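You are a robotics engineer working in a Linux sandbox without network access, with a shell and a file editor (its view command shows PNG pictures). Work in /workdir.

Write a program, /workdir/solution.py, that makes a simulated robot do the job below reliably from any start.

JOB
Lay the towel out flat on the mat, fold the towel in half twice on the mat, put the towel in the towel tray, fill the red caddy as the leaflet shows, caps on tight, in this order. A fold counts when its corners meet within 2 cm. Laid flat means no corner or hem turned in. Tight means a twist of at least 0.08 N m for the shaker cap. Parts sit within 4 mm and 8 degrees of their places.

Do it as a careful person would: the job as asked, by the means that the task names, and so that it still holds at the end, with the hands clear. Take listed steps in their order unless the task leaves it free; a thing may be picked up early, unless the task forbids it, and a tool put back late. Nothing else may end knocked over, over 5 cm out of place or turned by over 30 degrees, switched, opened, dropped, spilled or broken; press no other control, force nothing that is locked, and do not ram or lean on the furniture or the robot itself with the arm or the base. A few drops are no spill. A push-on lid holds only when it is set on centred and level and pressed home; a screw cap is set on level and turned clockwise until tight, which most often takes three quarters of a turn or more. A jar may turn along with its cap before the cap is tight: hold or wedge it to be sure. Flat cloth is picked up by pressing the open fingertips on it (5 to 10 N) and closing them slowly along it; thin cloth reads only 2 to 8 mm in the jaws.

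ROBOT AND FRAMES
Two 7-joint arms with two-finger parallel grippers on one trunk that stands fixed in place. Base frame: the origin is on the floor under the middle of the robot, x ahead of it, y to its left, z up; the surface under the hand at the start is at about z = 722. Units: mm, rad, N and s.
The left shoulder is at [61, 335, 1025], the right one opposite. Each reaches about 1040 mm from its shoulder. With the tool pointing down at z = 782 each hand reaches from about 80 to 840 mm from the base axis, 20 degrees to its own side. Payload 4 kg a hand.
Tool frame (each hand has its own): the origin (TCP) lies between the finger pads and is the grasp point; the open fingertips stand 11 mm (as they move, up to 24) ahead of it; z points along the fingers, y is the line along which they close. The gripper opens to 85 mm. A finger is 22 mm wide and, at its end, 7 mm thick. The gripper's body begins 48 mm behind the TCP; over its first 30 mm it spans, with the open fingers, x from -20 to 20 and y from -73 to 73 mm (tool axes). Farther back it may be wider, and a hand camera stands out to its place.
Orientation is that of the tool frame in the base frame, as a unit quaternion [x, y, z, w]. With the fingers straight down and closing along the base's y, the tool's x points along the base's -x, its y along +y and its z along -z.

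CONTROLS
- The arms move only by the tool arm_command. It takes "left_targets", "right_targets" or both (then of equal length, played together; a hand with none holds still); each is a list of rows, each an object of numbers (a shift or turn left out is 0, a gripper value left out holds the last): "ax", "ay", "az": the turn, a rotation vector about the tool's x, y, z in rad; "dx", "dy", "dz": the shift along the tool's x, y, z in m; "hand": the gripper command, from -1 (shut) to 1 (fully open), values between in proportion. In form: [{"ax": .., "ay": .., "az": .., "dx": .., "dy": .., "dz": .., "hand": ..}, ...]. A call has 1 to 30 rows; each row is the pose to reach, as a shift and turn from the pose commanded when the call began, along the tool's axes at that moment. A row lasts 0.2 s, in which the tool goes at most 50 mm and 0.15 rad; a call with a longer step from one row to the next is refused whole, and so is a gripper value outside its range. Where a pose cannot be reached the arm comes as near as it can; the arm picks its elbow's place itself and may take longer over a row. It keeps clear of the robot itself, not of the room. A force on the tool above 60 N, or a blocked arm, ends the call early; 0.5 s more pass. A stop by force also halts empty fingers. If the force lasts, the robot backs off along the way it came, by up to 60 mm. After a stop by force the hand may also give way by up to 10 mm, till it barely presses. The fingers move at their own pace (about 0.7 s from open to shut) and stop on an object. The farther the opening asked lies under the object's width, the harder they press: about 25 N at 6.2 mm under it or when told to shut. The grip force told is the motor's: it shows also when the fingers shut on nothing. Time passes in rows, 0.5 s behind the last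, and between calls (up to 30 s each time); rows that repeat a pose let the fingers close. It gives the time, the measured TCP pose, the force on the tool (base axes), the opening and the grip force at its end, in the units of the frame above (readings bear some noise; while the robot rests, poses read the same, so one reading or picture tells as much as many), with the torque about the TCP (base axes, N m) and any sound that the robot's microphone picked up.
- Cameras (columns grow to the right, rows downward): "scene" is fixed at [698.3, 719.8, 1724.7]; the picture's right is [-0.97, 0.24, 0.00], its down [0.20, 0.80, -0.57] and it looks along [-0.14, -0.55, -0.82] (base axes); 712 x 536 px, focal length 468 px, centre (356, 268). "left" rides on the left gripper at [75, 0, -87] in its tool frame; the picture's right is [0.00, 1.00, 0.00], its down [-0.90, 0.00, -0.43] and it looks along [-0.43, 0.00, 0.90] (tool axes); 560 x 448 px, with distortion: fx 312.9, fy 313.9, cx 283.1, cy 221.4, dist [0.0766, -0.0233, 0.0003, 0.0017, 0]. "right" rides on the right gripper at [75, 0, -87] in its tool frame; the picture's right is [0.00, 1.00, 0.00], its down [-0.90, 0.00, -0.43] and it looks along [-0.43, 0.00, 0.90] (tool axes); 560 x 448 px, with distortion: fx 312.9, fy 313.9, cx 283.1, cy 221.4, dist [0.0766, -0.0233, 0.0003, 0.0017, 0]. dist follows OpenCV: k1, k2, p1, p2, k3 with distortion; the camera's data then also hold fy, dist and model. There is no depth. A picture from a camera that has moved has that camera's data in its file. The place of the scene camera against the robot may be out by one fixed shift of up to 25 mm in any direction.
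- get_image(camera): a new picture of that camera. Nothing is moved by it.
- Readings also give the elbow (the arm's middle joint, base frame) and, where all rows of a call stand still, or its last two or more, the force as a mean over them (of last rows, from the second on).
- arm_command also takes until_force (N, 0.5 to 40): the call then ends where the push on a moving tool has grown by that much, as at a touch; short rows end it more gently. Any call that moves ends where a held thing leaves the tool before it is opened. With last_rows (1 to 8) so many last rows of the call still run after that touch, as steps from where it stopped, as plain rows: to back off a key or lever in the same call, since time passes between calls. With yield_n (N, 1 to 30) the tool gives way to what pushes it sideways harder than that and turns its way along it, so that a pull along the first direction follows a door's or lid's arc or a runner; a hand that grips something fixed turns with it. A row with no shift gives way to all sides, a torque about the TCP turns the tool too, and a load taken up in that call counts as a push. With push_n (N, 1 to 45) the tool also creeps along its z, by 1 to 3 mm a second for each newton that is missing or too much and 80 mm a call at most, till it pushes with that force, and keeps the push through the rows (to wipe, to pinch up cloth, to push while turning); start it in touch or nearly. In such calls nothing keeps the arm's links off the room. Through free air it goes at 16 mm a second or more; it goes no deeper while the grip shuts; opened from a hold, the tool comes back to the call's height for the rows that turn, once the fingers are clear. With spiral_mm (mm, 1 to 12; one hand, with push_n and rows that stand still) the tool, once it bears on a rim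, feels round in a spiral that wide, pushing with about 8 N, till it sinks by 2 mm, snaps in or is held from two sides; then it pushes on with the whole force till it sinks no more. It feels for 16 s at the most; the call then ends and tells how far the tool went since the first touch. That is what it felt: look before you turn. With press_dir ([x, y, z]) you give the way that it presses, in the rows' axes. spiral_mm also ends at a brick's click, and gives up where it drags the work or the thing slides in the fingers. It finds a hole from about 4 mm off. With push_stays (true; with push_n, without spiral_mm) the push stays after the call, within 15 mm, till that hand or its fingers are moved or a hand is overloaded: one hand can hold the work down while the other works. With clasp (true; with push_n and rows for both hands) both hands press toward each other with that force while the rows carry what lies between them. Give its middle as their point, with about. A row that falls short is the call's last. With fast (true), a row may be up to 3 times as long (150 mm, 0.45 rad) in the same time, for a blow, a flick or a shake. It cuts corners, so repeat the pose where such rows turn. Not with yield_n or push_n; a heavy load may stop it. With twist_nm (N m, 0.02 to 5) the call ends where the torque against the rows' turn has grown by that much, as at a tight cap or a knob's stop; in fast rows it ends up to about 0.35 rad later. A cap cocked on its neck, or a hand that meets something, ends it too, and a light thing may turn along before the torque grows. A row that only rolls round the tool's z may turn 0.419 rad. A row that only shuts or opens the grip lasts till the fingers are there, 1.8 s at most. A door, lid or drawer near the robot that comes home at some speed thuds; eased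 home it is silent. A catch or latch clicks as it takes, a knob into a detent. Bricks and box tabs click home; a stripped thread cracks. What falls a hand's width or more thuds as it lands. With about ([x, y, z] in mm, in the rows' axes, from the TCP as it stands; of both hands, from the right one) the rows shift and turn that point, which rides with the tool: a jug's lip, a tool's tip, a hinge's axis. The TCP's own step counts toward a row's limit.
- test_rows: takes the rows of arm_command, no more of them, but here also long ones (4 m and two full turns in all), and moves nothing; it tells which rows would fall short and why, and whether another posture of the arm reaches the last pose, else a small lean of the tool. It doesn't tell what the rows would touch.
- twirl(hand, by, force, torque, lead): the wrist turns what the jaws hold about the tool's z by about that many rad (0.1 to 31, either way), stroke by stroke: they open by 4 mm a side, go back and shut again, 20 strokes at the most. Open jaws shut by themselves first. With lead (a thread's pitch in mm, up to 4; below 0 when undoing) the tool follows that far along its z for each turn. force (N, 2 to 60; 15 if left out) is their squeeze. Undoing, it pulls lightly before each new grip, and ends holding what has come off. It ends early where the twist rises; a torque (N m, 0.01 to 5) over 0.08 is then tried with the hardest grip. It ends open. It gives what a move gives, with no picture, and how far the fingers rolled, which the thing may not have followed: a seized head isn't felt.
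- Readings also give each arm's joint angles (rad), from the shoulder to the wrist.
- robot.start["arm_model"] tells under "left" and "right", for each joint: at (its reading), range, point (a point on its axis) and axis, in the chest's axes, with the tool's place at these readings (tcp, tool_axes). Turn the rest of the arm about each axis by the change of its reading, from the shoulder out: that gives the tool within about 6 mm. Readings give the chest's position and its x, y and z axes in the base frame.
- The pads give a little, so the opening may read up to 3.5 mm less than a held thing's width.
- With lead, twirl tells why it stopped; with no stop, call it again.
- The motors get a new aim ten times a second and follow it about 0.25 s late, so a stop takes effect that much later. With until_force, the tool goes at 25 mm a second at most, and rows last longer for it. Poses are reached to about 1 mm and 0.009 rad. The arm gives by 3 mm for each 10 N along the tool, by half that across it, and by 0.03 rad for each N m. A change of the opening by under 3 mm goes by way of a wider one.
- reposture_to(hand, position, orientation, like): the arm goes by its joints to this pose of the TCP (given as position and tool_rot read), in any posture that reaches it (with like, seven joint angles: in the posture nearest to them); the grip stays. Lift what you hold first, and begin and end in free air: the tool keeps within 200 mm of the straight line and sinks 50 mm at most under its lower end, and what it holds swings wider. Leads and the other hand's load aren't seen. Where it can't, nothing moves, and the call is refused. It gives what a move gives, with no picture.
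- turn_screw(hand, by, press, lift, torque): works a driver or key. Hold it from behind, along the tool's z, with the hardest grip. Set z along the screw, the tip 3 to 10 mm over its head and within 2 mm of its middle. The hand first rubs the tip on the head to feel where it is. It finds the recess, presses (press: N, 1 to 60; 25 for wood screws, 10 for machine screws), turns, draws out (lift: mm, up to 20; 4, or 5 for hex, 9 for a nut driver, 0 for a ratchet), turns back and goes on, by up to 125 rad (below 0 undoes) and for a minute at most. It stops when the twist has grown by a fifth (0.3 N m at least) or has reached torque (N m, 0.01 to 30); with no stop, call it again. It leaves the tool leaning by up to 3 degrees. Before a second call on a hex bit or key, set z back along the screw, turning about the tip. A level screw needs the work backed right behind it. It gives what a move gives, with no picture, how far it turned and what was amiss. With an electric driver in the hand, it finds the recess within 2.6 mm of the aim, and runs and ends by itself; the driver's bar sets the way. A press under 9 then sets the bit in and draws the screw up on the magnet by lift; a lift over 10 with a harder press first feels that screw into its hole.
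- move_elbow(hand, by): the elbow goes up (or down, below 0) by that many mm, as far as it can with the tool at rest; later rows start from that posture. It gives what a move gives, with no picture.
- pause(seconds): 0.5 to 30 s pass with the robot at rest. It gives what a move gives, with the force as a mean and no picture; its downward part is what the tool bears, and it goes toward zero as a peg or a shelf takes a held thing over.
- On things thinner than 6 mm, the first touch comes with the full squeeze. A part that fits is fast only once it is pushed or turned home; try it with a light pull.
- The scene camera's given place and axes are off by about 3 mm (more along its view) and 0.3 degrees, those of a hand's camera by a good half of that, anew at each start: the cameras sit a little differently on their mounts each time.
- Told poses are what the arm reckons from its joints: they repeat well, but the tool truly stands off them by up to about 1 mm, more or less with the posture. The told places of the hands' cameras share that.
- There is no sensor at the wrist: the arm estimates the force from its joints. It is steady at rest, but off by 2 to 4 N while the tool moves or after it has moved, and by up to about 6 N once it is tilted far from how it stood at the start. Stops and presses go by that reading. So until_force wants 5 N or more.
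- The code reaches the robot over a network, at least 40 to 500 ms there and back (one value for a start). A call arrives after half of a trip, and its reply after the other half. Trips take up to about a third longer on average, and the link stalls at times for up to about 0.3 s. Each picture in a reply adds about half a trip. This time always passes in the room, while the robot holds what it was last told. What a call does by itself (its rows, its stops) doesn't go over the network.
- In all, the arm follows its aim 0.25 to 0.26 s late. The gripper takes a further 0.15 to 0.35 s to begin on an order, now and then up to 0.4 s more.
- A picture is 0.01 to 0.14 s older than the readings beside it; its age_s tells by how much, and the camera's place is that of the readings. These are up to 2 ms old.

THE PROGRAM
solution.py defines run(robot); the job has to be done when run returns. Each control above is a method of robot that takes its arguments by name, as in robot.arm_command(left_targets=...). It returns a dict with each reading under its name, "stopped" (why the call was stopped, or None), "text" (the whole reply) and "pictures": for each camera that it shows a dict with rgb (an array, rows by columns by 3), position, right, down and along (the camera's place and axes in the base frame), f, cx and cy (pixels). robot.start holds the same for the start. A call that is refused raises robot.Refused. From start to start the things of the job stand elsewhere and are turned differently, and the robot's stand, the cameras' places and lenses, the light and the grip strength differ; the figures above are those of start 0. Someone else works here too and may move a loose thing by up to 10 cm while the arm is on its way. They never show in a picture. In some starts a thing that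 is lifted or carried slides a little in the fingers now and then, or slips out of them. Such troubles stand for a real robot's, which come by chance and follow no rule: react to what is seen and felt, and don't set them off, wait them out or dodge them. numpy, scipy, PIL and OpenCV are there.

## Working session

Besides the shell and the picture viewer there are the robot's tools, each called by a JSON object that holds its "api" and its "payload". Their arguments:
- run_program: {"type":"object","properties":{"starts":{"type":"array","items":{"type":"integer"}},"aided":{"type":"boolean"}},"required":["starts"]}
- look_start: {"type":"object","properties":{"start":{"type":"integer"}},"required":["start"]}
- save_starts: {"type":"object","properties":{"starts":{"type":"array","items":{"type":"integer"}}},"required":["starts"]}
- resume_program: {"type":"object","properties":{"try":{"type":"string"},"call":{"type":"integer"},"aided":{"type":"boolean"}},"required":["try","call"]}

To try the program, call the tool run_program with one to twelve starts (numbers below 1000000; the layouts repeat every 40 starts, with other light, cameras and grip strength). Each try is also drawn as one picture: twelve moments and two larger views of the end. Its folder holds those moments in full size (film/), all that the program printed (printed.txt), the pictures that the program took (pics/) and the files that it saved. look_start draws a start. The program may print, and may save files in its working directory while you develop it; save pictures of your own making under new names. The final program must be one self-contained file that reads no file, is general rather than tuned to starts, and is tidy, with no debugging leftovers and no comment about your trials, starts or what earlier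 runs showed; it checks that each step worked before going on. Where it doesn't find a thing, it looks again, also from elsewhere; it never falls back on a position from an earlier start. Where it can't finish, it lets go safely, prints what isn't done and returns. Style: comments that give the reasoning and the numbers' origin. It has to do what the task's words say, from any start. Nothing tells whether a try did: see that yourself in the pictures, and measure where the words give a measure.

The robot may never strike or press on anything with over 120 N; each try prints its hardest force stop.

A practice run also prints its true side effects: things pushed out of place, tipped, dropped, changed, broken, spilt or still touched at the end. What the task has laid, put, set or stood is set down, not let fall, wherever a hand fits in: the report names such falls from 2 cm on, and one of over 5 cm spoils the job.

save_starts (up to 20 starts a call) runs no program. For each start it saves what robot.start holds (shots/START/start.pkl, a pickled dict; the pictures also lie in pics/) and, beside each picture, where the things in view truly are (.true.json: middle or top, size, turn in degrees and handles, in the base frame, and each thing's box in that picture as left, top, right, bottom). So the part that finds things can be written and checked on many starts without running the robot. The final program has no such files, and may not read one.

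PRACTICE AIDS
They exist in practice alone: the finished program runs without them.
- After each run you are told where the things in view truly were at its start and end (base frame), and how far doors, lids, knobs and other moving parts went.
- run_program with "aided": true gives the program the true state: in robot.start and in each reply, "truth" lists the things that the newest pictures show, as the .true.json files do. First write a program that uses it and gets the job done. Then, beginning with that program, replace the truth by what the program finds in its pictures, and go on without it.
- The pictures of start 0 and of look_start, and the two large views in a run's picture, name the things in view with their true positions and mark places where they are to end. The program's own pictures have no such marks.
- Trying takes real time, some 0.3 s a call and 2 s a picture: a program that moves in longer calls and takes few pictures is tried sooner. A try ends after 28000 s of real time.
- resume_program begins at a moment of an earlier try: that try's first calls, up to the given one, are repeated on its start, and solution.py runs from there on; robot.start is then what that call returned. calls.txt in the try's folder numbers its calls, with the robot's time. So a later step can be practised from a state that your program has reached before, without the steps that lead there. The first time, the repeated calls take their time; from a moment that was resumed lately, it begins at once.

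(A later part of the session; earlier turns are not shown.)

```bash
cd /workdir && cat src/d_towel.py
```

```text
class Outline:
    """The towel's border as one picture shows it, anticlockwise with a point every 2 mm."""

    def __init__(self, view, near=None, z=MAT_Z + 2.0):
        lines = [view.on_plane(c, z)[:, :2] for c in contours_of(yellowness(view.rgb), 300.0)]
        # The roll of hazard tape is yellow too, but covers less than half of this area.
        lines = [line for line in lines if abs(area_of(line)) > 6000.0
                 and (near is None or np.linalg.norm(line - near, axis=1).min() < 300.0)]
        if not lines:
            raise Setback("the towel isn't in view")
        self.points = resampled(lines[0], 2.0)
        self.cut = view.hidden(view.project(np.c_[self.points, np.full(len(self.points), z)]))
        self.area = area_of(self.points)
        self.middle = self.points.mean(0)

    def tips(self):
        return [i for i in tips_of(self.points, 12, 2.25) if not self.cut[i]]

    def stretch(self, index, first, last):
        """The points from `first` to `last` mm along the border from point `index`; below 0 goes backward."""
        steps = np.arange(first, last, 2.0 * np.sign(last)) / 2.0
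        return self.points[(index + steps.astype(int)) % len(self.points)]

    def marks(self):
        """Indices of the points farthest out toward the corners of the smallest enclosing rectangle."""
        along = np.radians(cv2.minAreaRect(self.points.astype(np.float32))[2])
        return [int(np.argmax(self.points @ heading(along + np.pi / 4 + k * np.pi / 2))) for k in range(4)]

    def quad(self):
        """The corners at which the lines along the four sides cross."""
        count, lines = len(self.points), []
        for a, b in zip(self.marks, np.roll(self.marks, -1)):
            lines.append(fit_line(self.points[np.arange(a + 6, a + max((b - a) % count - 6, 12)) % count]))
        return np.array([crossing(lines[k - 1], lines[k]) for k in range(4)])

    def side(self, way, corners=None):
        """The two corners, anticlockwise, of the side that faces `way`."""
        corners = self.quad if corners is None else corners
        return max(zip(corners, np.roll(corners, -1, 0)), key=lambda ends: -left_of(unit(ends[1] - ends[0])) @ way)

    def size(self):
        """The lengths of the two sides along x and of the two along y."""
        return [[norm(np.subtract(*self.side(way * sign))) for sign in (1.0, -1.0)] for way in (LEFT, AHEAD)]

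    def flaw(self, way):
        """The widest gap between the quad and the border on the half that faces `way`. A corner or a
        hem that is turned in leaves one."""
        frame = resampled(np.repeat(self.quad, 3, 0), 3.0)
        frame = np.vstack([frame, self.quad])
        frame = frame[(frame - self.middle) @ way > 0.0]
        return float(np.linalg.norm(frame[:, None] - self.points, axis=2).min(1).max())

    def mismatch(self, way, depth, width):
        """How far the corners of a towel that is folded toward `way` lie apart at the most. Folded
        truly it is `depth` deep and `width` wide. A layer that reaches further does so at the other's
        cost, so that counts twice."""
        a, b = self.side(way)
        along = unit(b - a)
        across, deep = (self.points - (a + b) / 2) @ along, (self.points - a) @ left_of(along)
        sideways = max(np.ptp(across[deep > 0.7 * depth]) - width, 0.0) if deep.max() > 0.8 * depth else depth
        return max(float(np.hypot(2.0 * (deep[across * sign > 0.25 * width].max(initial=0.0) - depth), sideways))
                   for sign in (1.0, -1.0))


def inward(hand, lean):
    """Fingers swung toward the other arm and a little ahead, the camera outside and below."""
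    way = -SIDE[hand] * 1.3
    return tool(way + np.pi, heading(way) * lean)


class Cloth:
    """What the hands do with cloth, wherever it lies."""

    def __init__(self, arms):
        self.arms = arms

    def tip(self, hand):
        pos, rot = self.arms.pose(hand)
        return pos + rot[:, 2] * FINGERTIP

    def holds(self, hand):
        return 0.25 < self.arms.width(hand) < 25.0      # empty jaws read 0, a single layer about 1.5 mm

    def check_hold(self, hands):
        for hand in hands:
            if not self.holds(hand):
                raise Setback("the %s hand doesn't hold the towel" % hand)

    def holding(self, hand, tip, yaw, lean=(0.0, 0.0), way=None, room=0.0):
        """The pose with the fingertips' lower edge at `tip`; they are 22 mm wide. The fingers lean further
        along `way` (else away from the shoulder) as far as the reach demands, also `room` mm back along them."""
        kin = self.arms.kin[hand]
        way = unit((tip - kin.shoulder)[:2]) if way is None else way
        for more in sorted(np.arange(-1.3, 1.31, 0.05), key=abs):
            rot = tool(yaw, lean + way * more)
            pos = tip + UP * 11.0 * abs(rot[2, 0]) - rot[:, 2] * FINGERTIP
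            if all(kin.reaches(pos - rot[:, 2] * back, rot) for back in (0.0, room)):
                return pos, rot
        raise Setback("the %s hand can't reach the towel at %s" % (hand, np.round(tip)))

    def pinching(self, hand, xy, yaw, splay=0.0, z=MAT_Z):
        """The pose for a pinch. The fingers lean only about the line they close along, so that both
        tips meet the mat."""
        return self.holding(hand, at(xy, z + 2.0), yaw, heading(yaw) * splay, heading(yaw), 60.0)

    def pinch(self, poses, shifts=None, opening=PINCH_OPENING, push=7.0):
        """Presses open fingertips on the cloth and shuts them slowly. shifts: how a hand moves per mm
        that a finger closes."""
        arms, widths = self.arms, np.r_[opening, opening, np.linspace(opening, 0.0, 6), 0.0, 0.0]
        arms.travel({h: (p - r[:, 2] * 55.0, r) for h, (p, r) in poses.items()}, {h: opening for h in poses})
        if not arms.move_both({h: (p + UP * 10.0, r) for h, (p, r) in poses.items()}, step=5.0, until_force=14.0):
            raise Setback("the fingers met something hard above the towel")
        arms.move_both(poses, step=5.0)
        arms.play({h: [(at(p[:2] + (shifts[h] * (opening - w) / 2 if shifts else 0.0), arms.pos(h)[2]), r) for w in widths]
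                   for h, (p, r) in poses.items()}, {h: widths for h in poses}, push_n=push)
        self.check_hold(poses)

    def unpinch(self, shifts, slack):
        """The pinch backward: pressing on, the fingers spread the gathered cloth again and draw it
        `slack` mm further."""
        arms, opening = self.arms, PINCH_OPENING + 4.0
        widths = np.r_[0.0, 0.0, 0.0, np.linspace(0.0, opening, 6), opening, opening]
        arms.play({h: [(arms.pos(h) + at(shift, 0.0) * w * (0.5 + slack / opening), arms.pose(h)[1]) for w in widths]
                   for h, shift in shifts.items()}, {h: widths for h in shifts}, push_n=5.0)

    def rise(self, hands, by):
        """Up, and back toward the shoulder where an outstretched arm has no room to go straight up."""
        arms, goals = self.arms, {}
        for hand in hands:
            pos, rot = arms.pose(hand)
            back = at(unit((arms.kin[hand].shoulder - pos)[:2]), 0.0)
            ends = [pos + UP * by + back * d for d in (0.0, 15.0, 30.0, 60.0, 90.0)]
            goals[hand] = (next((p for p in ends if arms.kin[hand].reaches(p, rot)), ends[-1]), rot)
        arms.move_both(goals)

    def sweep(self, stations, step=35.0):
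        """The hands through stations (each a pose per hand) without a halt, in step, holding the towel."""
        arms, paths = self.arms, {h: [] for h in stations[0]}
        for station in stations:
            starts = {h: path[-1] if path else arms.pose(h) for h, path in paths.items()}
            rows = max(len(arms.line(h, *station[h], step, starts[h])) for h in paths)
            for h in paths:
                paths[h] += arms.line(h, *station[h], step, starts[h], rows)
        if not arms.play(paths) and any(norm(arms.pos(h) - path[-1][0]) > 8.0 for h, path in paths.items()):
            raise Setback("the arms stopped short with the towel")
        self.check_hold(paths)

    def lay_down(self, end, way, hang, drag, floor=MAT_Z, last=4.0, clear=0.0, leans=None):
        """Lifts the held edge till the towel hangs `hang` mm long, and lays it down traveling along `way`,
        so that the middle between the fingertips ends at `end`, `last` mm up. The first `drag` mm draw
        the lower edge out behind, where it would else curl under."""
        centre = (self.tip("left") + self.tip("right"))[:2] / 2
        half = self.tip("left")[:2] - centre
        spin = wrap(angle_of(left_of(way)) - angle_of(half), np.pi)
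        grasps = {h: yaw_and_lean(self.arms.pose(h)[1]) for h in HANDS}

        def station(xy, z, share=1.0):
            spun = turn(UP * spin * share)[:2, :2]
            return {h: self.holding(h, at(xy + spun @ half * SIDE[h], floor + z), yaw + spin * share,
                                    leans[h] if leans else spun @ lean) for h, (yaw, lean) in grasps.items()}
        first = end - way * (hang + drag)
        self.sweep([station(centre, hang + 35.0 + clear, 0.0)], 30.0)
        self.sweep([station((centre + first) / 2, hang + 45.0 + clear, 0.5), station(first, hang + 35.0 + clear)], 30.0)
        self.sweep([station(first + way * 10.0, hang + 15.0), station(first + way * 45.0, hang - 25.0),
                    station(end - way * 70.0, 45.0), station(end - way * 25.0, last + 10.0)], 25.0)
        self.sweep([station(end - way * 12.0, last + 4.0), station(end, last)], 8.0)

    def release(self, way, opening=44.0):
        """Opens while going on along `way`, so that the rear finger stays put and pushes no layer back."""
        arms, widths = self.arms, np.linspace(0.0, opening, 5)
        arms.play({h: [(arms.pos(h) + at(way * w / 2, w / 10), arms.pose(h)[1]) for w in widths] for h in HANDS},
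                  {h: widths for h in HANDS})
        self.rise(HANDS, 90.0)


class Towel(Cloth):
    """Spreads, folds and stows the towel with both hands."""

    def __init__(self, arms, mat):
        super().__init__(arms)
        self.mat = mat
        # Parts may stand on the mat's left, so the towel's lane runs along the mat's right edge.
        self.lane = mat[1] - MAT_SIZE[1] / 2 + TOWEL[1] / 2 + 20.0
        # Nearer than this the hands would crowd the trunk.
        self.near = max(mat[0] - MAT_SIZE[0] / 2 + 15.0, 317.0)
        self.hub = vec(590.0, self.lane)    # where both arms reach high and low
        self.tried = []

    def park(self, hand):
        return vec(430.0, self.lane + SIDE[hand] * 380.0, 1080.0), tool(0.0)

    def survey(self, centre, distance, hand="left", z=MAT_Z + 2.0):
        """The whole outline from above."""
        arms = self.arms
        for _ in range(3):
            # From the side the left camera has the towel's length across its picture.
            yaw = 0.0 if hand == "right" else -np.pi / 2 if centre[1] < self.mat[1] else None
            arms.travel({hand: arms.look_pose(hand, at(centre, z), distance, yaw, 135.0),
                         OTHER[hand]: self.park(OTHER[hand])}, {h: FULL_OPEN for h in HANDS})
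            outline = Outline(arms.look(hand), centre, z)
            if not outline.cut.any():
                break
            centre, distance = outline.middle, min(distance + 70.0, 640.0)
        return outline

    def put_down(self):
        """Lowers what the hands hold onto the near part of the lane and lets go."""
        arms, spot = self.arms, vec(self.near + 130.0, self.lane - 20.0)
        holders = [h for h in HANDS if self.holds(h)]
        for hand in HANDS:
            if hand not in holders:
                if arms.pos(hand)[2] < 850.0:
                    self.rise([hand], 120.0)
                arms.travel({hand: self.park(hand)}, {hand: FULL_OPEN})
        if not holders:
            return
        if min(arms.pos(h)[2] for h in holders) > MAT_Z + 90.0:
            half = np.clip(norm(arms.pos("left") - arms.pos("right")) / 2 - 10.0, 80.0, 170.0) * (len(holders) - 1)
            for xy, z in ((spot + AHEAD * 130.0, max(arms.pos(holders[0])[2] - 200.0, 900.0)), (spot, MAT_Z + 70.0)):
                arms.travel({h: (at(xy + LEFT * SIDE[h] * half, z), inward(h, 0.5)) for h in holders})
        arms.grip(holders, 60.0)
        self.rise(holders, 130.0)

    # From a heap to a towel held by a short edge.

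    def lift_heap(self, outline, obstacles, floor=MAT_Z):
        """The left hand takes the heap near its rim, since a towel hung by its rim has one clearly
        lowest corner. Places where it has missed before count as worse."""
        arms, shoulder = self.arms, self.arms.kin["left"].shoulder[:2]
        inner = [p + left_of(unit(q - p)) * 22.0 for p, q in zip(outline.points[::4], np.roll(outline.points, -4, 0)[::4])]
        polygon = outline.points.astype(np.float32)
        inner = [p for p in inner if cv2.pointPolygonTest(polygon, tuple(map(float, p)), True) > 19.0] or [outline.middle]

        def cost(xy):
            nearest = np.linalg.norm(obstacles[:, :2] - xy, axis=1).min(initial=1e3)
            return (norm(xy - shoulder) + 0.7 * abs(xy[1] - outline.middle[1]) + 3.0 * max(70.0 - nearest, 0.0)
                    + sum(200.0 for p in self.tried if norm(p - xy) < 45.0))
        for xy, aside in itertools.product(sorted(inner, key=cost), (0.0, 0.7, -0.7)):
            yaw = angle_of(xy - shoulder) + aside
            try:
                pos, rot = self.pinching("left", xy, yaw, z=floor)
            except Setback:
                continue
            if all(hand_clearance(pos - rot[:, 2] * back, rot, 60.0, obstacles) > 8.0 for back in (0.0, 40.0, 80.0)):
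                break
        else:
            raise Setback("the hand has no room at the towel")
        self.tried.append(xy)
        arms.travel({"left": (pos - rot[:, 2] * 130.0, rot)}, {"left": 60.0})
        self.pinch({"left": (pos, rot)}, opening=60.0)
        # Up over the heap's middle, so that the towel peels off and sweeps over nothing beside it.
        middle = (xy + outline.middle) / 2
        self.sweep([{"left": self.holding("left", at(p, z), yaw)} for p, z in
                    ((xy, 830.0), (middle, 980.0), (0.75 * middle + 0.25 * self.hub, 1180.0))])
        arms.travel({"left": (at(self.hub, HANG_Z), inward("left", 1.2))})
        self.check_hold(["left"])

    def lowest_point(self, views):
        """The towel's point that is lowest as seen from the line between the cameras: all pictures
        show that same point, so its place is sharp."""
        origin = views[0].origin
        level = at(unit(self.hub - origin[:2]), 0.0)

        def elevation(points):
            return (points[:, 2] - origin[2]) / ((points - origin) @ level)
        points = carve(views, grid(at(self.hub - 150.0, HANG_Z - 540.0), at(self.hub + 150.0, HANG_Z - 100.0), 4.0))
        if len(points) < 200:
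            raise Setback("the hanging towel isn't in view")
        # Specks that hang free of the towel aren't part of it.
        cells = np.round((points - points.min(0)) / 4.0).astype(int)
        solid = np.zeros(cells.max(0) + 1, bool)
        solid[tuple(cells.T)] = True
        labels = ndimage.label(ndimage.binary_dilation(solid), np.ones((3, 3, 3)))[0][tuple(cells.T)]
        points = points[labels == np.argmax(np.bincount(labels))]
        rough = points[np.argmin(elevation(points))]
        points = np.vstack([rough, carve(views, grid(rough - 21.0, rough + 21.0, 1.5))])
        return np.median(points[elevation(points) < elevation(points).min() + 0.008], axis=0)

    def lowest_corner(self, taker, guess):
        """Three pictures from side by side, with the camera a little under the corner."""
        arms, rot = self.arms, inward(taker, 1.5)
        camera_z = guess - 12.0
        for _ in range(3):
            views = []
            for side in (0.0, -70.0, 70.0):
                pos = at(self.hub, camera_z + 69.0) - rot[:, 2] * 190.0 + rot[:, 1] * side
                arms.travel({taker: (pos, rot)}, {taker: FULL_OPEN})
                views.append(arms.look(taker))
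            tip = self.lowest_point(views)
            if -30.0 < tip[2] - camera_z < 45.0:
                break
            camera_z = max(tip[2] - (20.0 if tip[2] > camera_z else 40.0), 900.0)
        return tip

    def take_lowest_corner(self, taker, guess):
        arms, rot = self.arms, inward(taker, 1.5)
        for attempt in range(3):
            tip = self.lowest_corner(taker, guess)
            guess = tip[2]
            goal = tip + UP * (14.0 + 4.0 * attempt) + rot[:, 2] * 3.0
            arms.play({taker: arms.route(taker, [(goal - rot[:, 2] * 100.0, rot), (goal, rot)], 30.0)})
            arms.grip(taker, 0.0)
            if self.holds(taker):
                return
            arms.move(taker, goal - rot[:, 2] * 100.0, grip=FULL_OPEN)
        raise Setback("the fingers missed the towel's lowest corner")

    def find_diagonal(self):
        """Hand over hand to the lowest corner, till the hands hold opposite corners. Those are 500 mm
        apart and the long edge is only 400, so the taut length tells. Returns a width just short of it."""
        arms, holder, guess = self.arms, "left", HANG_Z - 335.0

        def level(width):
            return {h: (at(self.hub + vec(-40.0, SIDE[h] * width / 2), 1220.0), inward(h, 0.8)) for h in HANDS}
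        for _ in range(6):
            taker = OTHER[holder]
            self.take_lowest_corner(taker, guess)
            apart = norm(arms.pos("left") - arms.pos("right"))
            # Level first, so that an end which is let go doesn't fall over the other hand.
            arms.move_both(level(max(apart - 15.0, 160.0)))
            if apart > 365.0 and all(self.holds(h) for h in HANDS):
                arms.move_both(level(520.0), step=7.0, until_force=6.0)
                width = norm(arms.pos("left") - arms.pos("right")) - 7.0
                if all(self.holds(h) for h in HANDS) and width > 440.0:
                    return width
            if not self.holds(taker):
                taker, holder = holder, taker
            arms.move_both(level(max(0.6 * apart, 160.0)))
            arms.grip(holder, 60.0)
            arms.travel({holder: (at(self.hub + vec(-60.0, SIDE[holder] * 280.0), 1120.0), inward(holder, 1.2)),
                         taker: (at(self.hub, HANG_Z), inward(taker, 1.2))})
            holder, guess = taker, HANG_Z - 418.0
            self.check_hold([holder])
        raise Setback("the hands didn't get to opposite corners")

    def corner_grasp(self, hand, tip, along, inside):
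        """A pinch beside a corner, closing along the edge. The inner finger stays put while the outer
        one gathers the corner, so the edge between the hands isn't strained."""
        xy = tip + (along + inside) * CORNER_INSET + along * (PINCH_OPENING / 2 - 4.0)
        return self.pinching(hand, xy, angle_of(along * -SIDE[hand]) - np.pi / 2)

    def change_to_edge(self, width):
        """Held by its diagonal, the towel hangs as two triangles. Their tips are drawn out on the
        mat, and the right hand changes to the one that shares a short edge with the left hand's corner."""
        arms = self.arms
        y, x = self.lane - 20.0, max(self.mat[0] - 200.0, 380.0)

        def held(x, left, right):
            return {h: (vec(x, y + SIDE[h] * width / 2, z), inward(h, 0.5)) for h, z in zip(HANDS, (left, right))}
        self.sweep([held(x + 250.0, 1000.0, 1000.0)], 45.0)
        self.sweep([held(x + 215.0, 945.0, 945.0), held(x + 60.0, 850.0, 830.0), held(x, 840.0, 795.0)], 30.0)
        arms.grip("right", 50.0)
        self.rise(["right"], 130.0)
        # In a 295 x 395 mm towel that corner lies 177 mm along the diagonal and 236 mm off it.
        expected = vec(x + 160.0, y + width / 2 - 165.0)
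        arms.travel({"right": arms.look_pose("right", at(expected, MAT_Z), 300.0, 0.5)}, {"right": FULL_OPEN})
        outline = Outline(arms.look("right"), expected)
        tips = [i for i in outline.tips() if norm(outline.points[i] - expected) < 110.0]
        if not tips:
            raise Setback("the towel's third corner isn't in view")
        index = max(tips, key=lambda i: outline.points[i] @ vec(0.85, 0.5))
        along = fit_line(outline.stretch(index, 10.0, 70.0))[1]
        self.pinch({"right": self.corner_grasp("right", outline.points[index], along, left_of(along))}, {"right": along})
        arms.move("right", (arms.pos("right") + arms.pos("left")) / 2 + vec(40.0, -70.0, 60.0))

    # Laying it flat.

    def draw_flat(self, way, width, first=False):
        """Hangs the towel by the held short edge and draws it over the mat, away from the robot (way 1)
        or toward it (-1): the held edge leads, and the drag straightens the rest. At the first pass the
        left hand has its corner by the very tip, taken in the air, and only lets go."""
        arms = self.arms
        pinched, drag, y = (["right"], 0.0, self.lane + 20.0) if first else (HANDS, 60.0, self.lane)
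        hang = TOWEL[0]
        end = self.near + (hang - CORNER_INSET if way > 0 else CORNER_INSET)
        land, middle = end - way * drag, float(np.clip(end - way * 400.0, 380.0, 620.0))

        def held(x, z, width, leans=None):
            return {h: self.holding(h, vec(x, y + SIDE[h] * width / 2, MAT_Z + z), 0.0 if h in pinched else 1.4,
                                    leans[h] if leans else AHEAD * 0.3 * (z > 100.0),
                                    AHEAD if h in pinched and z < 100.0 else None) for h in HANDS}
        leans = {h: yaw_and_lean(rot)[1] for h, (_, rot) in held(end, 3.0, width + 60.0).items()}
        self.sweep([held(middle, 250.0, width - 12.0), held(middle, hang + 35.0, width)], 45.0)
        self.sweep([held(land - way * (hang + 60.0 - drag), hang + 5.0, width)], 30.0)
        self.sweep([held(land - way * (hang - 5.0 - drag), hang - 90.0, width),
                    held(land - way * 70.0, 55.0, width, leans), held(land, 26.0, width, leans)], 30.0)
        # Landing inward lays the tips that stick out of the pinches outward.
        self.sweep([held(land, 13.0, width - 10.0, leans), held(land, 3.0, width - 24.0, leans)], 8.0)
        if first:
            arms.grip("left", 50.0)
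        self.unpinch({h: LEFT * SIDE[h] for h in pinched}, 15.0)
        if drag:    # the pressed fingertips draw out what has turned under at the held edge
            arms.play({h: arms.line(h, arms.pos(h) + at(AHEAD * way * drag, 0.0), step=20.0) for h in HANDS}, push_n=5.0)
        self.rise(HANDS, 110.0)

    def take_edge(self, outline, way):
        """Pinches both corners of the far (way 1) or near (-1) edge."""
        right, left = outline.side(AHEAD * way, outline.points[outline.marks])[::int(way)]
        if norm(left - right) < TOWEL[1] - 40.0:    # any nearer, and the hands would meet
            raise Setback("the towel's edge is turned in too far")
        along = unit(left - right)
        inside = left_of(along) * way
        self.pinch({"right": self.corner_grasp("right", right, along, inside),
                    "left": self.corner_grasp("left", left, -along, inside)}, {"right": along, "left": -along})
        self.rise(HANDS, 120.0)

    def lay_flat(self):
        """From the hanging heap to a flat towel; returns its outline. The end that hangs free comes out
        clean, so each further pass holds the end that is clean already."""
        self.change_to_edge(self.find_diagonal())
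        way = 1.0
        self.draw_flat(way, 208.0, first=True)      # the short edge less what the two grips have gathered
        for passes_left in range(5, -1, -1):
            outline = self.survey(vec(self.near + TOWEL[0] / 2, self.lane), 480.0)
            (length, width), flaws = np.min(outline.size(), 1), {w: outline.flaw(AHEAD * w) for w in (1.0, -1.0)}
            if length > TOWEL[0] - 9.0 and width > TOWEL[1] - 9.0 and max(flaws.values()) < 8.0:
                return outline
            if not passes_left or width < TOWEL[1] - 30.0 or outline.area < 0.8 * np.prod(TOWEL):
                raise Setback("the towel doesn't lie flat")
            way = min(flaws, key=lambda w: flaws[w] + 6.0 * (w == way))
            self.take_edge(outline, way)
            self.draw_flat(way, norm(self.tip("left") - self.tip("right")) - 2.0)

    # Folding.

    def lift_middle(self, outline, left, opening, inset, splay, push):
        """Each hand pinches the middle of a side (the left hand that which faces `left`), and the fold
        line rises as a ridge. Lifted, the two halves hang side by side and their corners meet by themselves."""
        ends = {h: np.mean(outline.side(left * SIDE[h]), 0) for h in HANDS}
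        out = {h: unit(ends[h] - ends[OTHER[h]]) for h in HANDS}
        self.pinch({h: self.pinching(h, ends[h] - out[h] * inset, angle_of(out[h]), -splay) for h in HANDS},
                   opening=opening, push=push)
        self.settle(HANDS)

    def settle(self, hands):
        """Jaws that read over 10.5 mm are jammed on a flat patch of the top layer, and the layers in the
        ridge under it are loose. A little twist buckles that patch."""
        arms = self.arms
        jammed = [h for h in hands if arms.width(h) > 10.5]
        if jammed:
            arms.play({h: [(arms.pos(h) + UP * 3.0, arms.pose(h)[1] @ turn(UP * roll)) for roll in
                           (0.1, 0.2, 0.3, 0.18, 0.06, -0.06, -0.18, -0.3, -0.2, -0.1, 0.0)] for h in jammed})

    def fold_twice(self, flat, tolerance):
        """First along x, then along y, so that all four corners end at the near left. Returns the outline."""
        length, width = np.mean(flat.size(), 1)
        # A pinch gathers half its opening of each hanging half, and a fold's round takes 2 mm per layer.
        x, y = max(self.near + 65.0, 390.0), self.mat[1] - 35.0
        self.lift_middle(flat, LEFT, PINCH_OPENING, 14.0, 0.0, 7.0)
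        self.lay_down(vec(x + 175.0, self.lane), AHEAD, 175.0, 75.0)
        self.release(AHEAD)
        once = self.survey(vec(x + length / 4, self.lane), 380.0)
        if once.mismatch(AHEAD, length / 2 - 2.0, width) > tolerance:
            raise Setback("the corners don't meet after the first fold")
        # The hands work one behind the other, 145 mm apart, so they splay.
        self.lift_middle(once, -AHEAD, 60.0, 26.0, 0.22, self.push2)
        self.lay_down(vec(x + length / 4, y - 120.0), -LEFT, 120.0, 75.0)
        self.release(-LEFT)
        twice = self.survey(vec(x + length / 4, y - width / 4), 330.0)
        if twice.mismatch(-LEFT, width / 2 - 4.0, length / 2 - 2.0) > tolerance:
            raise Setback("the corners don't meet after the second fold")
        return twice

    # Into the tray.

    def clamp(self, hand, outline, opening, depth, splay):
        """Takes a near corner of the folded towel from both sides. The fingers close across the diagonal
        and start on the mat, so that they get under all four layers."""
        left, right = outline.side(-AHEAD)
        along = unit(right - left) * SIDE[hand]
        diagonal = unit(along + left_of(unit(right - left)))
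        xy = (left if hand == "left" else right) + diagonal * depth
        self.pinch({hand: self.pinching(hand, xy, angle_of(diagonal), splay)}, None, opening, 8.0)
        self.settle([hand])
        return along, diagonal

    def stow(self, folded, tray):
        """Carries the towel by its near edge. The left hand has all four corners in its jaws, so they
        can't shift while the layers bend."""
        arms = self.arms
        along, diagonal = self.clamp("left", folded, FULL_OPEN - 1.0, 28.0, 0.0)
        # The hand leans out of the other's way, and gives back the cloth that it has drawn in.
        self.sweep([{"left": self.holding("left", self.tip("left") + at(along * 12.0, 4.0), angle_of(diagonal), diagonal * 0.6)}])
        self.clamp("right", self.resight(folded), 70.0, 17.0, 0.25)
        closer = unit(self.tip("left") - self.tip("right")) * 4.0
        arms.move_both({h: (arms.pos(h) - closer * SIDE[h] + UP * 10.0, arms.pose(h)[1]) for h in HANDS})
        way = -heading(tray[1])
        self.lay_down(tray[0] + way * 75.0, way, 180.0, 55.0, TRAY_FLOOR, 8.0, 20.0,
                      {h: -way * 0.2 + left_of(way) * SIDE[h] * 0.55 for h in HANDS})
        self.release(way * 0.3, 50.0)
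        return self.survey(tray[0], 400.0, "right", TRAY_FLOOR + 4.0)

    def resight(self, folded):
        """The outline with its near right corner where the right camera now shows it."""
        arms, corner = self.arms, folded.side(-AHEAD)[1]
        arms.travel({"right": arms.look_pose("right", at(corner, MAT_Z), 260.0, np.pi / 4, 200.0)}, {"right": FULL_OPEN})
        points = Outline(arms.look("right"), corner, MAT_Z + 6.0).points
        points = points[np.linalg.norm(points - corner, axis=1) < 45.0]
        if not len(points):
            raise Setback("the folded towel has shifted")
        moved = copy.copy(folded)
        out = unit(corner - folded.middle)
        moved.quad = folded.quad + points[np.argmax(points @ out)] + out * 3.0 - corner
        return moved
```

```bash
cd /workdir && cat src/b_view.py src/c_table.py && cat dev/dbg.py dev/tdbg.py dev/e20.py dev/e22.py dev/e23.py dev/lib.py dev/sum.sh dev/tv.sh dev/mk.sh
```

```text
class View:
    """One picture with the geometry of its camera."""

    def __init__(self, picture):
        self.rgb = np.asarray(picture["rgb"], np.float32)
        self.origin = vec(*picture["position"])
        axes = np.array([picture[k] for k in ("right", "down", "along")], float)
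        u, _, vt = np.linalg.svd(axes)
        self.axes = u @ vt
        self.matrix = np.array([[picture["f"], 0.0, picture["cx"]],
                                [0.0, picture.get("fy", picture["f"]), picture["cy"]], [0.0, 0.0, 1.0]])
        self.dist = np.array(picture.get("dist", np.zeros(5)), float)
        self.height, self.width = self.rgb.shape[:2]
        self.last_row = 420.0       # below this the gripper, or what it holds, is in the way

    def corrected(self, error):
        """The same picture with the camera shifted (mm) and turned (mm at 300 mm) in its own axes."""
        view = copy.copy(self)
        view.origin, view.axes = self.origin + error[:3] @ self.axes, turn(error[3:] / 300.0) @ self.axes
        return view

    def project(self, points):
        """Pixels of base-frame points; points behind the camera land far outside the picture."""
        local = (np.asarray(points, float) - self.origin) @ self.axes.T
        depth = np.maximum(local[..., 2], 1e-3)
        x, y = np.clip(local[..., 0] / depth, -1.6, 1.6), np.clip(local[..., 1] / depth, -1.6, 1.6)
        k1, k2, p1, p2, k3 = self.dist
        r2 = x * x + y * y
        radial = 1.0 + np.minimum(r2, 1.6) * (k1 + np.minimum(r2, 1.6) * (k2 + np.minimum(r2, 1.6) * k3))
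        u = x * radial + 2 * p1 * x * y + p2 * (r2 + 2 * x * x)
        v = y * radial + p1 * (r2 + 2 * y * y) + 2 * p2 * x * y
        return np.stack([u * self.matrix[0, 0] + self.matrix[0, 2],
                         v * self.matrix[1, 1] + self.matrix[1, 2]], -1)

    def rays(self, pixels):
        pixels = np.asarray(pixels, np.float64).reshape(-1, 1, 2)
        flat = cv2.undistortPoints(pixels, self.matrix, self.dist).reshape(-1, 2)
        rays = np.c_[flat, np.ones(len(flat))] @ self.axes
        return rays / np.linalg.norm(rays, axis=1, keepdims=True)

    def on_plane(self, pixels, z):
        rays = self.rays(pixels)
        return self.origin + rays * ((z - self.origin[2]) / np.minimum(rays[:, 2], -1e-3))[:, None]

    def colours(self):
        return colours_of(self.rgb)

    def colours_at(self, points):
        """The colour in which the picture shows each point, and whether it shows it at all."""
        pixels = self.project(points)
        seen = ~self.hidden(pixels)
        u, v = (np.where(seen, pixels[..., i] + 0.5, 0.0).astype(int) for i in (0, 1))
        return np.where(seen, self.colours[v, u], OTHER_COLOUR), seen

    def hidden(self, pixels):
        """Where a hand's camera sees nothing of the table: past its border or behind the open fingers."""
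        u, v = pixels[..., 0], pixels[..., 1]
        fingers = (v > 252.0) & (np.abs(u - self.matrix[0, 2]) > 98.0)
        return (u < 2.0) | (u > self.width - 3.0) | (v < 2.0) | (v > self.last_row) | fingers


def yellowness(rgb):
    """Above 0 on yellow: red and green about equal, and both well over blue. Overexposed yellow pales."""
    r, g, b = rgb[..., 0], rgb[..., 1], rgb[..., 2]
    over_blue = 0.76 * g + 0.8 * np.maximum(g - 215.0, 0.0) - b - 4.0
    return np.minimum(np.minimum(over_blue, 3.0 * (g - 0.66 * r)), 3.0 * (1.16 * r - g))


def contours_of(score, least=30.0):
    """Outer borders of the regions where a picture of scores is above 0, to a third of a pixel,
    the largest first."""
    fine = cv2.resize(cv2.GaussianBlur(score, (0, 0), 0.6), None, fx=3, fy=3, interpolation=cv2.INTER_LINEAR)
    found = cv2.findContours((fine > 0).astype(np.uint8), cv2.RETR_EXTERNAL, cv2.CHAIN_APPROX_NONE)[0]
    found = sorted((c for c in found if cv2.contourArea(c) > 9 * least), key=cv2.contourArea, reverse=True)
    return [(c[:, 0] - 1.0) / 3.0 for c in found]


def area_of(polygon):
    return 0.5 * float(np.sum(polygon[:, 0] * np.roll(polygon[:, 1], -1) - polygon[:, 1] * np.roll(polygon[:, 0], -1)))


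def resampled(polygon, step):
    """A closed line with evenly spaced points, anticlockwise."""
    polygon = ndimage.uniform_filter1d(polygon, 3, axis=0, mode="wrap")
    closed = np.vstack([polygon, polygon[:1]])[::1 if area_of(polygon) > 0 else -1]
    along = np.r_[0.0, np.cumsum(np.linalg.norm(np.diff(closed, axis=0), axis=1))]
    marks = np.arange(0.0, along[-1], step)
    return np.stack([np.interp(marks, along, closed[:, i]) for i in (0, 1)], 1)


def tips_of(line, span, widest):
    """Indices of the outward points of an anticlockwise line whose angle, taken `span` points to
    either side, is under `widest`."""
    before, after = np.roll(line, span, 0) - line, np.roll(line, -span, 0) - line
    angle = np.arctan2(after[:, 0] * before[:, 1] - after[:, 1] * before[:, 0], np.sum(after * before, 1))
    angle = angle % (2 * np.pi)
    return np.flatnonzero((angle < widest) & (angle == ndimage.minimum_filter1d(angle, span + 1, mode="wrap")))


def fit_line(points):
    """A point and the direction of the line through most of the points; outliers lose their weight."""
    weights = np.ones(len(points))
    for _ in range(6):
        middle = weights @ points / weights.sum()
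        along = np.linalg.svd((points - middle) * np.sqrt(weights)[:, None], full_matrices=False)[2][0]
        weights = 1.0 / (1.0 + ((points - middle) @ left_of(along) / 1.5) ** 2)
    return middle, along * np.sign(along @ (points[-1] - points[0]) + 1e-9)


def crossing(a, b):
    """Where two lines, each a point and a direction, cross."""
    return a[0] + a[1] * ((b[0] - a[0]) @ left_of(b[1])) / (a[1] @ left_of(b[1]))


def carve(views, points):
    """Those points that no picture shows beside the towel and all but one show on it. Far things
    that are yellow too shift between the pictures, and so drop out."""
    seen = np.zeros(len(points), int)
    for view in views:
        mask = cv2.dilate((yellowness(cv2.GaussianBlur(view.rgb, (0, 0), 0.8)) > 0).astype(np.uint8), np.ones((3, 3)))
        pixels = view.project(points)
        u, v = (np.clip(np.round(pixels[:, i]).astype(int), 0, n - 1) for i, n in ((0, view.width), (1, view.height)))
        on = (mask[v, u] > 0) & (np.abs(pixels - np.c_[u, v]).max(1) < 1.0)
        keep = on | view.hidden(pixels)
        points, seen = points[keep], (seen + on)[keep]
    return points[seen >= max(len(views) - 1, min(len(views), 2))]


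def grid(low, high, step):
    return np.stack(np.meshgrid(*(np.arange(a, b, step) for a, b in zip(low, high)), indexing="ij"), -1).reshape(-1, len(low))


class Chart:
    """A level window on the table. x grows with the row and y with the column."""

    def __init__(self, low, high, step):
        self.low, self.step = vec(*low), step
        self.xy = np.stack(np.meshgrid(np.arange(low[0], high[0], step), np.arange(low[1], high[1], step),
                                       indexing="ij"), -1)

    def sample(self, view, image, z):
        """A picture's values on the plane at height z, and where that plane is seen."""
        pixels = view.project(np.dstack([self.xy, np.full(self.xy.shape[:2], z)])).astype(np.float32)
        return cv2.remap(image, pixels[..., 0], pixels[..., 1], cv2.INTER_LINEAR), ~view.hidden(pixels)


def find_mat(views):
    """The middle of the blue mat. Its edges are where the share of blue drops, so things on it don't matter."""
    chart = Chart((150.0, -450.0), (1050.0, 550.0), 3.0)
    blue = np.zeros(chart.xy.shape[:2], bool)
    for view in views:
        r, b = view.rgb[..., 0], view.rgb[..., 2]
        score, seen = chart.sample(view, 0.8 * b - r - 8.0, MAT_Z)
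        blue |= seen & (score > 0)
    labels, count = ndimage.label(ndimage.binary_opening(blue, iterations=3))
    if count == 0:
        return None
    blue = labels == 1 + np.argmax(np.bincount(labels.ravel())[1:])
    ends = [np.flatnonzero(blue.sum(axis) > 90.0 / chart.step)[[0, -1]] for axis in (1, 0)]
    ends = chart.low[:, None] + np.array(ends) * chart.step
    return ends.mean(1) if np.all(np.abs(ends[:, 1] - ends[:, 0] - MAT_SIZE) < 40.0) else None


def rim_of(centre, yaw, more=0.0, count=12):
    """Points along each of the four sides of the tray's rim, `more` mm further out."""
    along = np.linspace(-0.85, 0.85, count)
    sides = [np.c_[np.full(count, a), along] for a in (-1, 1)] + [np.c_[along, np.full(count, a)] for a in (-1, 1)]
    return centre + np.array(sides) * (TRAY_SIZE / 2 + more) @ turn(UP * yaw)[:2, :2].T


def find_tray(view, near):
    """The tray's middle and the heading of its long side, or None. Its rim is lighter than the
    table on all four sides, which no other edge in view is."""
    chart = Chart(near - 330.0, near + 330.0, 1.5)
    light, seen = chart.sample(view, np.log(view.rgb.mean(2) + 10.0), TRAY_TOP)

    def best(centres, yaws, play):
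        rim = ndimage.maximum_filter(light, play)
        found = []
        for yaw in yaws:
            on, off = (tuple(np.moveaxis(np.clip((centres[:, None, None] + rim_of(0.0, yaw, more) - chart.low) / chart.step + 0.5,
                                                 0, len(light) - 1).astype(int), -1, 0)) for more in (0.0, play + 4.0))
            sides = np.mean(np.clip(rim[on] - light[off], -0.2, 0.5) * seen[off], 2)
            scores = sides.min(1) + sides.mean(1)
            found.append((scores.max() / 2, centres[scores > scores.max() - 0.02].mean(0), yaw))
        return max(found, key=lambda find: find[0])
    _, centre, yaw = best(grid(near - 150.0, near + 150.0, 6.0), np.arange(-1.57, 1.57, 0.05), 5)
    score, centre, yaw = best(grid(centre - 9.0, centre + 9.0, 1.0), yaw + np.arange(-0.06, 0.061, 0.01), 1)
    return (centre, float(wrap(yaw, np.pi))) if score > 0.12 else None


import time as _time
_play=Arms.play
_T0=_time.time()
_LOG=open('log.txt','w')
TRUTH={}
def log(*a):
    print(*a,file=_LOG,flush=True)
def R0(v): return np.round(np.asarray(v,float)).astype(int).tolist()
def R1(v): return np.round(np.asarray(v,float),1).tolist()
_N=[0]
def _dplay(self,paths,grips=None,**o):
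    ok=_play(self,paths,grips,**o)
    s=' '.join('%s %s>%s w%.1f F%s'%(h[0],R0(p[-1][0]),R0(self.last[h+'_position']),self.width(h),R0(self.last[h+'_contact_force'])) for h,p in paths.items())
    ex=[l for l in self.last['text'].split('\n') if ':' not in l[:30] or 'sound' in l or 'heard' in l or 'stopped' in l]
    ex=[l.replace('approached as far as the arm can','')[:200] for l in ex if 'joints allow' not in l]
    log('  [%.0f|%.0f] n%d'%(self.last['time'],_time.time()-_T0,max(len(p) for p in paths.values())),s.replace(', ',','),o or '',ex or '')
    return ok
Arms.play=_dplay
def _dpic(self,camera):
    r=self.robot.get_image(camera=camera)
    for t in r.get('truth') or []: TRUTH[t['name']]=t
    t=truth_of(r,'towel'); _N[0]+=1
    log('  pic',_N[0],camera,*(['T',str(R0(t['own_corners'])).replace(', ',','),t['lies_open'],t['top_z']] if t and _TOWEL[0] else []))
    return r['pictures'][camera]
_TOWEL=[True]
Arms.picture=_dpic
_rep=Arms.reposture
def _drep(self,hand,pos,rot):
    q=self.last[hand+'_joint angles']; ok=_rep(self,hand,pos,rot); log('  reposture',hand,R0(pos),q,'>',self.last[hand+'_joint angles'],ok); return ok
Arms.reposture=_drep
def truth_of(rep,name):
    for t in rep.get('truth') or []:
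        if t['name']==name: return t
def _short(r):
    if isinstance(r,np.ndarray): return R1(r) if r.size<13 else 'array%s'%(r.shape,)
    if isinstance(r,float): return round(r,2)
    if isinstance(r,(list,tuple)): return [_short(x) for x in r][:8]
    if isinstance(r,dict): return {k:_short(v) for k,v in r.items()}
    if isinstance(r,(bool,int,str,np.bool_,type(None))): return r
    return getattr(r,'name',type(r).__name__)
def trace(cls,*names):
    for n in names:
        def mk(f,n):
            def g(self,*a,**k):
                log('>',n,*[_short(x) for x in a if not callable(x)])
                r=f(self,*a,**k); log('<',n,_short(r)); return r
            return g
        setattr(cls,n,mk(getattr(cls,n),n))
import traceback
trace(Towel,'lift_heap','find_diagonal','change_to_edge','draw_flat','take_edge','lift_middle','clamp','put_down','lay_down')
trace(Kit,'set_aside','calibrate')
def own(): return np.array(TRUTH['towel']['own_corners'])
def state():
    C=own(); d=sorted(norm(C[i]-C[j]) for i in range(4) for j in range(i)); e=sorted(norm((C[i]-C[j])[:2]) for i in range(4) for j in range(i))
    return 'd3',R0(d),'d2',R0([e[1],e[-1]]),TRUTH['towel']['lies_open'],round(TRUTH['towel']['top_z']-722)
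_sv=Towel.survey
def _survey(self,centre,distance,*a,**k):
    o=_sv(self,centre,distance,*a,**k)
    if distance==480.0: log('R flat',R0(np.ravel(o.size())),R0([o.flaw(AHEAD),o.flaw(-AHEAD)]),round(o.area/120000,3),*state()[4:],'err',R0([np.linalg.norm(o.quad-c[:2],axis=1).min() for c in own()]))
    else: log('R seen',int(distance),R0(np.ravel(o.size())),*state())
    return o
Towel.survey=_survey
_mm=Outline.mismatch
def _mis(self,way,depth,width):
    r=_mm(self,way,depth,width); log('R mis',round(r),R0([depth,width])); return r
Outline.mismatch=_mis
_st=Towel.settle
def _settle(self,hands):
    w=[self.arms.width(h) for h in hands]; _st(self,hands); log('R w',w,[self.arms.width(h) for h in hands] if max(w)>10.5 else '')
Towel.settle=_settle
def setup(robot):
    A=Arms(robot); views=[]
    for x in (420,720):
        A.travel({'left':A.look_pose('left',vec(x,330,MAT_Z),540,0.0),'right':A.look_pose('right',vec(x,-170,MAT_Z),540,0.0)})
        views+=[A.look(h) for h in HANDS]
    mat=find_mat(views); T=Towel(A,mat); K=Kit(A,mat)
    K.caddy=find_caddy(views)
    near=mat+vec(-90,-395); A.travel({'right':A.look_pose('right',at(near,TRAY_TOP),520,0.0,135.0)}); tray=find_tray(A.look('right'),near+(30,-20))
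    log('R tray',tray and (R0(tray[0]-near),round(tray[1],2)))
    A.travel({'right':T.park('right')})
    if K.caddy is None: K.scan()
    if K.caddy is not None: K.calibrate()
    return A,T,K,Outline(views[2],z=735.0).middle,(near,0.0)
def run(robot):
    try: body(robot)
    except Exception: log('R EXC',traceback.format_exc()[-300:].replace('\n','|'))
def resumed(robot):
    s=dict(robot.start); s.update(robot.pause(seconds=0.5)); s['pictures']={}
    for h in HANDS+('scene',):
        r=robot.get_image(camera=h); s['pictures'][h]=r['pictures'][h]
        for t in r.get('truth') or []: TRUTH[t['name']]=t
    robot.start=s; A=Arms(robot); return A,Towel(A,vec(*TRUTH['mat']['top'][:2]))
def variant():
    k=int(open('/workdir/dev/counter.txt').read()); open('/workdir/dev/counter.txt','w').write(str(k+1)); return k
def body(robot):
    A,T,K,heap,tray=setup(robot)
    seed=int(robot.start['pictures']['scene']['position'][0]*10); Towel.push2=(9.0,16.0)[seed%2]; log('R mat',R0(T.mat),'push',T.push2)
    for k in range(3):
        try:
            T.lift_heap(T.survey(heap,420.0,z=735.0),np.zeros((0,3)))
            T.stow(T.fold_twice(T.lay_flat(),60.0),tray); return
        except Setback as e:
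            log('R SETBACK',e); T.put_down(); heap=vec(T.near+190,T.lane)
import json
def layers(tag,A,cam='scene'):
    A.picture(cam); C=own()[ORDER]; d=max(norm(a-b) for a in C for b in C)
    log('R',tag,round(d),str(R0(C-np.r_[C[:,:2].mean(0),C[:,2].min()])).replace(', ',','),'z',round(C[:,2].min()-722),[A.width(h) for h in HANDS])
ORDER=[]
def start(robot):
    A,T=resumed(robot); O=json.load(open('/workdir/dev/order.json'))
    ORDER[:]=O[min(O,key=lambda k:norm(np.array(eval(k))-own()[0]))]
    return A,T,Outline(A.look('left'))
def body(robot):
    A,T,folded=start(robot); k=variant(); tray=T.mat+vec(-90,-395)
    op,depth=[(84,37),(84,45)][k%2]; log('R var',op,depth); layers('start',A)
    along,diagonal=T.clamp('left',folded,op,depth,0.0)
    c=folded.side(-AHEAD)[0]
    layers('clamp',A,'left')
    T.sweep([{'left':T.holding('left',T.tip('left')+at(along*12.0,4.0),angle_of(diagonal),diagonal*0.6)}])
    T.clamp('right',T.resight(folded),70.0,17.0,0.25); layers('both',A)
    closer=unit(T.tip('left')-T.tip('right'))*4.0
    A.move_both({h:(A.pos(h)-closer*SIDE[h]+UP*10.0,A.pose(h)[1]) for h in HANDS})
    way=-AHEAD; sw=T.sweep; n=[0]
    def sweep(*a):
        sw(*a); n[0]+=1
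        if n[0] in (2,4): layers('hang' if n[0]==2 else 'laid',A,'right' if n[0]==4 else 'scene')
    T.sweep=sweep
    T.lay_down(tray+way*(103-depth),way,208.0-depth,55.0,TRAY_FLOOR,8.0,20.0,{h:-way*0.2+left_of(way)*SIDE[h]*0.55 for h in HANDS})
    T.release(way*0.3,50.0); T.survey(tray,300.0,'right',TRAY_FLOOR+4.0); layers('end',A,'right')
import json
def layers(tag,A,cam='scene'):
    A.picture(cam); C=own()[ORDER]; d=max(norm(a-b) for a in C for b in C)
    log('R',tag,round(d),str(R0(C-np.r_[C[:,:2].mean(0),C[:,2].min()])).replace(', ',','),'z',round(C[:,2].min()-722),[A.width(h) for h in HANDS])
ORDER=[]
def start(robot):
    A,T=resumed(robot); O=json.load(open('/workdir/dev/order.json'))
    ORDER[:]=O[min(O,key=lambda k:norm(np.array(eval(k))-own()[0]))]
    return A,T,Outline(A.look('left'))
def body(robot):
    A,T,folded=start(robot); k=variant(); tray=T.mat+vec(-90,-395)
    band,op,inset,splay=[(42,56,20,0.33),(30,44,20,0.33)][k%2]; log('R var',band,op); layers('start',A)
    right,left=folded.side(AHEAD); along=unit(left-right); ins=left_of(along); c={'left':left,'right':right}
    T.pinch({h:T.pinching(h,c[h]-along*SIDE[h]*inset+ins*(band-op/2),angle_of(along*SIDE[h]),-splay) for h in HANDS},{h:ins for h in HANDS},op,9.0)
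    T.settle(HANDS); layers('clamp',A,'left')
    way=AHEAD; sw=T.sweep; n=[0]
    def sweep(*a):
        sw(*a); n[0]+=1
        if n[0] in (2,4): layers('hang' if n[0]==2 else 'laid',A,'right' if n[0]==4 else 'scene')
    T.sweep=sweep
    T.lay_down(tray+way*(112-band),way,200.0-band,60.0,TRAY_FLOOR,4.0,20.0)
    T.release(way,44.0); T.survey(tray,300.0,'right',TRAY_FLOOR+4.0); layers('end',A,'right')
import sys,glob,json,os,re;sys.path.insert(0,'/workdir/dev')
exec(''.join(open(f).read() for f in sorted(glob.glob('/workdir/src/[a-y]_*.py'))))
from truth import truth,start,ITEMS
from mont import mont
def pics(run): return [f for f in sorted(glob.glob(f'/workdir/runs/{run}/pics/*.png')) if not os.path.basename(f).startswith('000')]
def load(f):
    p=json.load(open(f[:-4]+'.json')); p['rgb']=cv2.imread(f)[...,::-1]; return View(p)
def bgr(v): return np.ascontiguousarray(v.rgb[...,::-1].astype(np.uint8))
def dot(im,p,c=(0,0,255),r=4): cv2.circle(im,(int(round(p[0])),int(round(p[1]))),r,c,1)
def R0(v): return np.round(np.asarray(v,float)).astype(int).tolist()
def R1(v): return np.round(np.asarray(v,float),1).tolist()
def logpics(run):
    """[(file, truth corners or None, previous log line)]"""
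    L=open(f'/workdir/runs/{run}/log.txt').read().split('\n'); fs=pics(run); out=[]
    for i,l in enumerate(L):
        if l.startswith('  pic'):
            m=re.search(r'T (\[\[.*\]\])',l); out.append([None,np.array(eval(m.group(1)),float) if m else None,L[i-1]])
    for o,f in zip(out,fs[-len(out):]): o[0]=f
    return out
def dataset(n='019'):
    out={}
    for d in sorted(glob.glob(f'/workdir/runs/{n}_*')):
        run=d.split('/')[-1]; M=json.load(open(d+'/meta.json')); fs=pics(run)[-len(M['meta']):]
        out[int(run.split('start')[1])]=([dict(m,file=f) for m,f in zip(M['meta'],fs)],M['truth'])
    return out
def before(run,key,n=1):
    """files of the n pictures taken last before each log line matching key"""
    L=open(f'/workdir/runs/{run}/log.txt').read().split('\n'); fs=pics(run); tot=sum(l.startswith('  pic') for l in L); fs=fs[-tot:]; k=-1; out=[]
    for l in L:
        if l.startswith('  pic'): k+=1
        if re.search(key,l): out+=fs[max(k-n+1,0):k+1]
    return out
def runs(n): return [d.split('/')[-1] for d in sorted(glob.glob(f'/workdir/runs/{n}_*'))]
PAL=np.array([(0,0,0),(255,255,255),(0,0,255),(0,128,255),(0,255,255),(0,200,0),(180,180,0),(255,60,0),(200,0,150)],np.uint8)
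cd /workdir; date; n=${2:-$(ls runs | tail -1 | cut -d_ -f1)}; for d in runs/${n}_*; do echo "== ${d#runs/} $(grep -o '^  \[[0-9|]*\]' $d/log.txt | tail -1) $(grep -c reposture $d/log.txt)rp $(grep -c 'out of reach' $d/log.txt)oor"; grep -E "${1:-^R}" $d/log.txt | cut -c1-${3:-150} | sed 's/, /,/g'; done
cd /workdir; for n in "$@"; do bash dev/sum.sh '^R [^ws]|^R start' $n | sed "s/'//g" | tail -n +2; done; cd dev; python3 - "$@" <<'F'
from lib import *
ims=[];lab=[]
for n in sys.argv[1:]:
    r=runs(n)[0]
    for f in before(r,'^R (clamp|laid|end)'): ims.append(cv2.imread(f)); lab.append(n+' '+f[-14:-4])
mont(ims,3,'/workdir/dev/a.png',0.75,lab)
F
cd /workdir; cat src/[a-y]_*.py dev/dbg.py "$@" > solution.py; python3 -m py_compile solution.py && echo built
```

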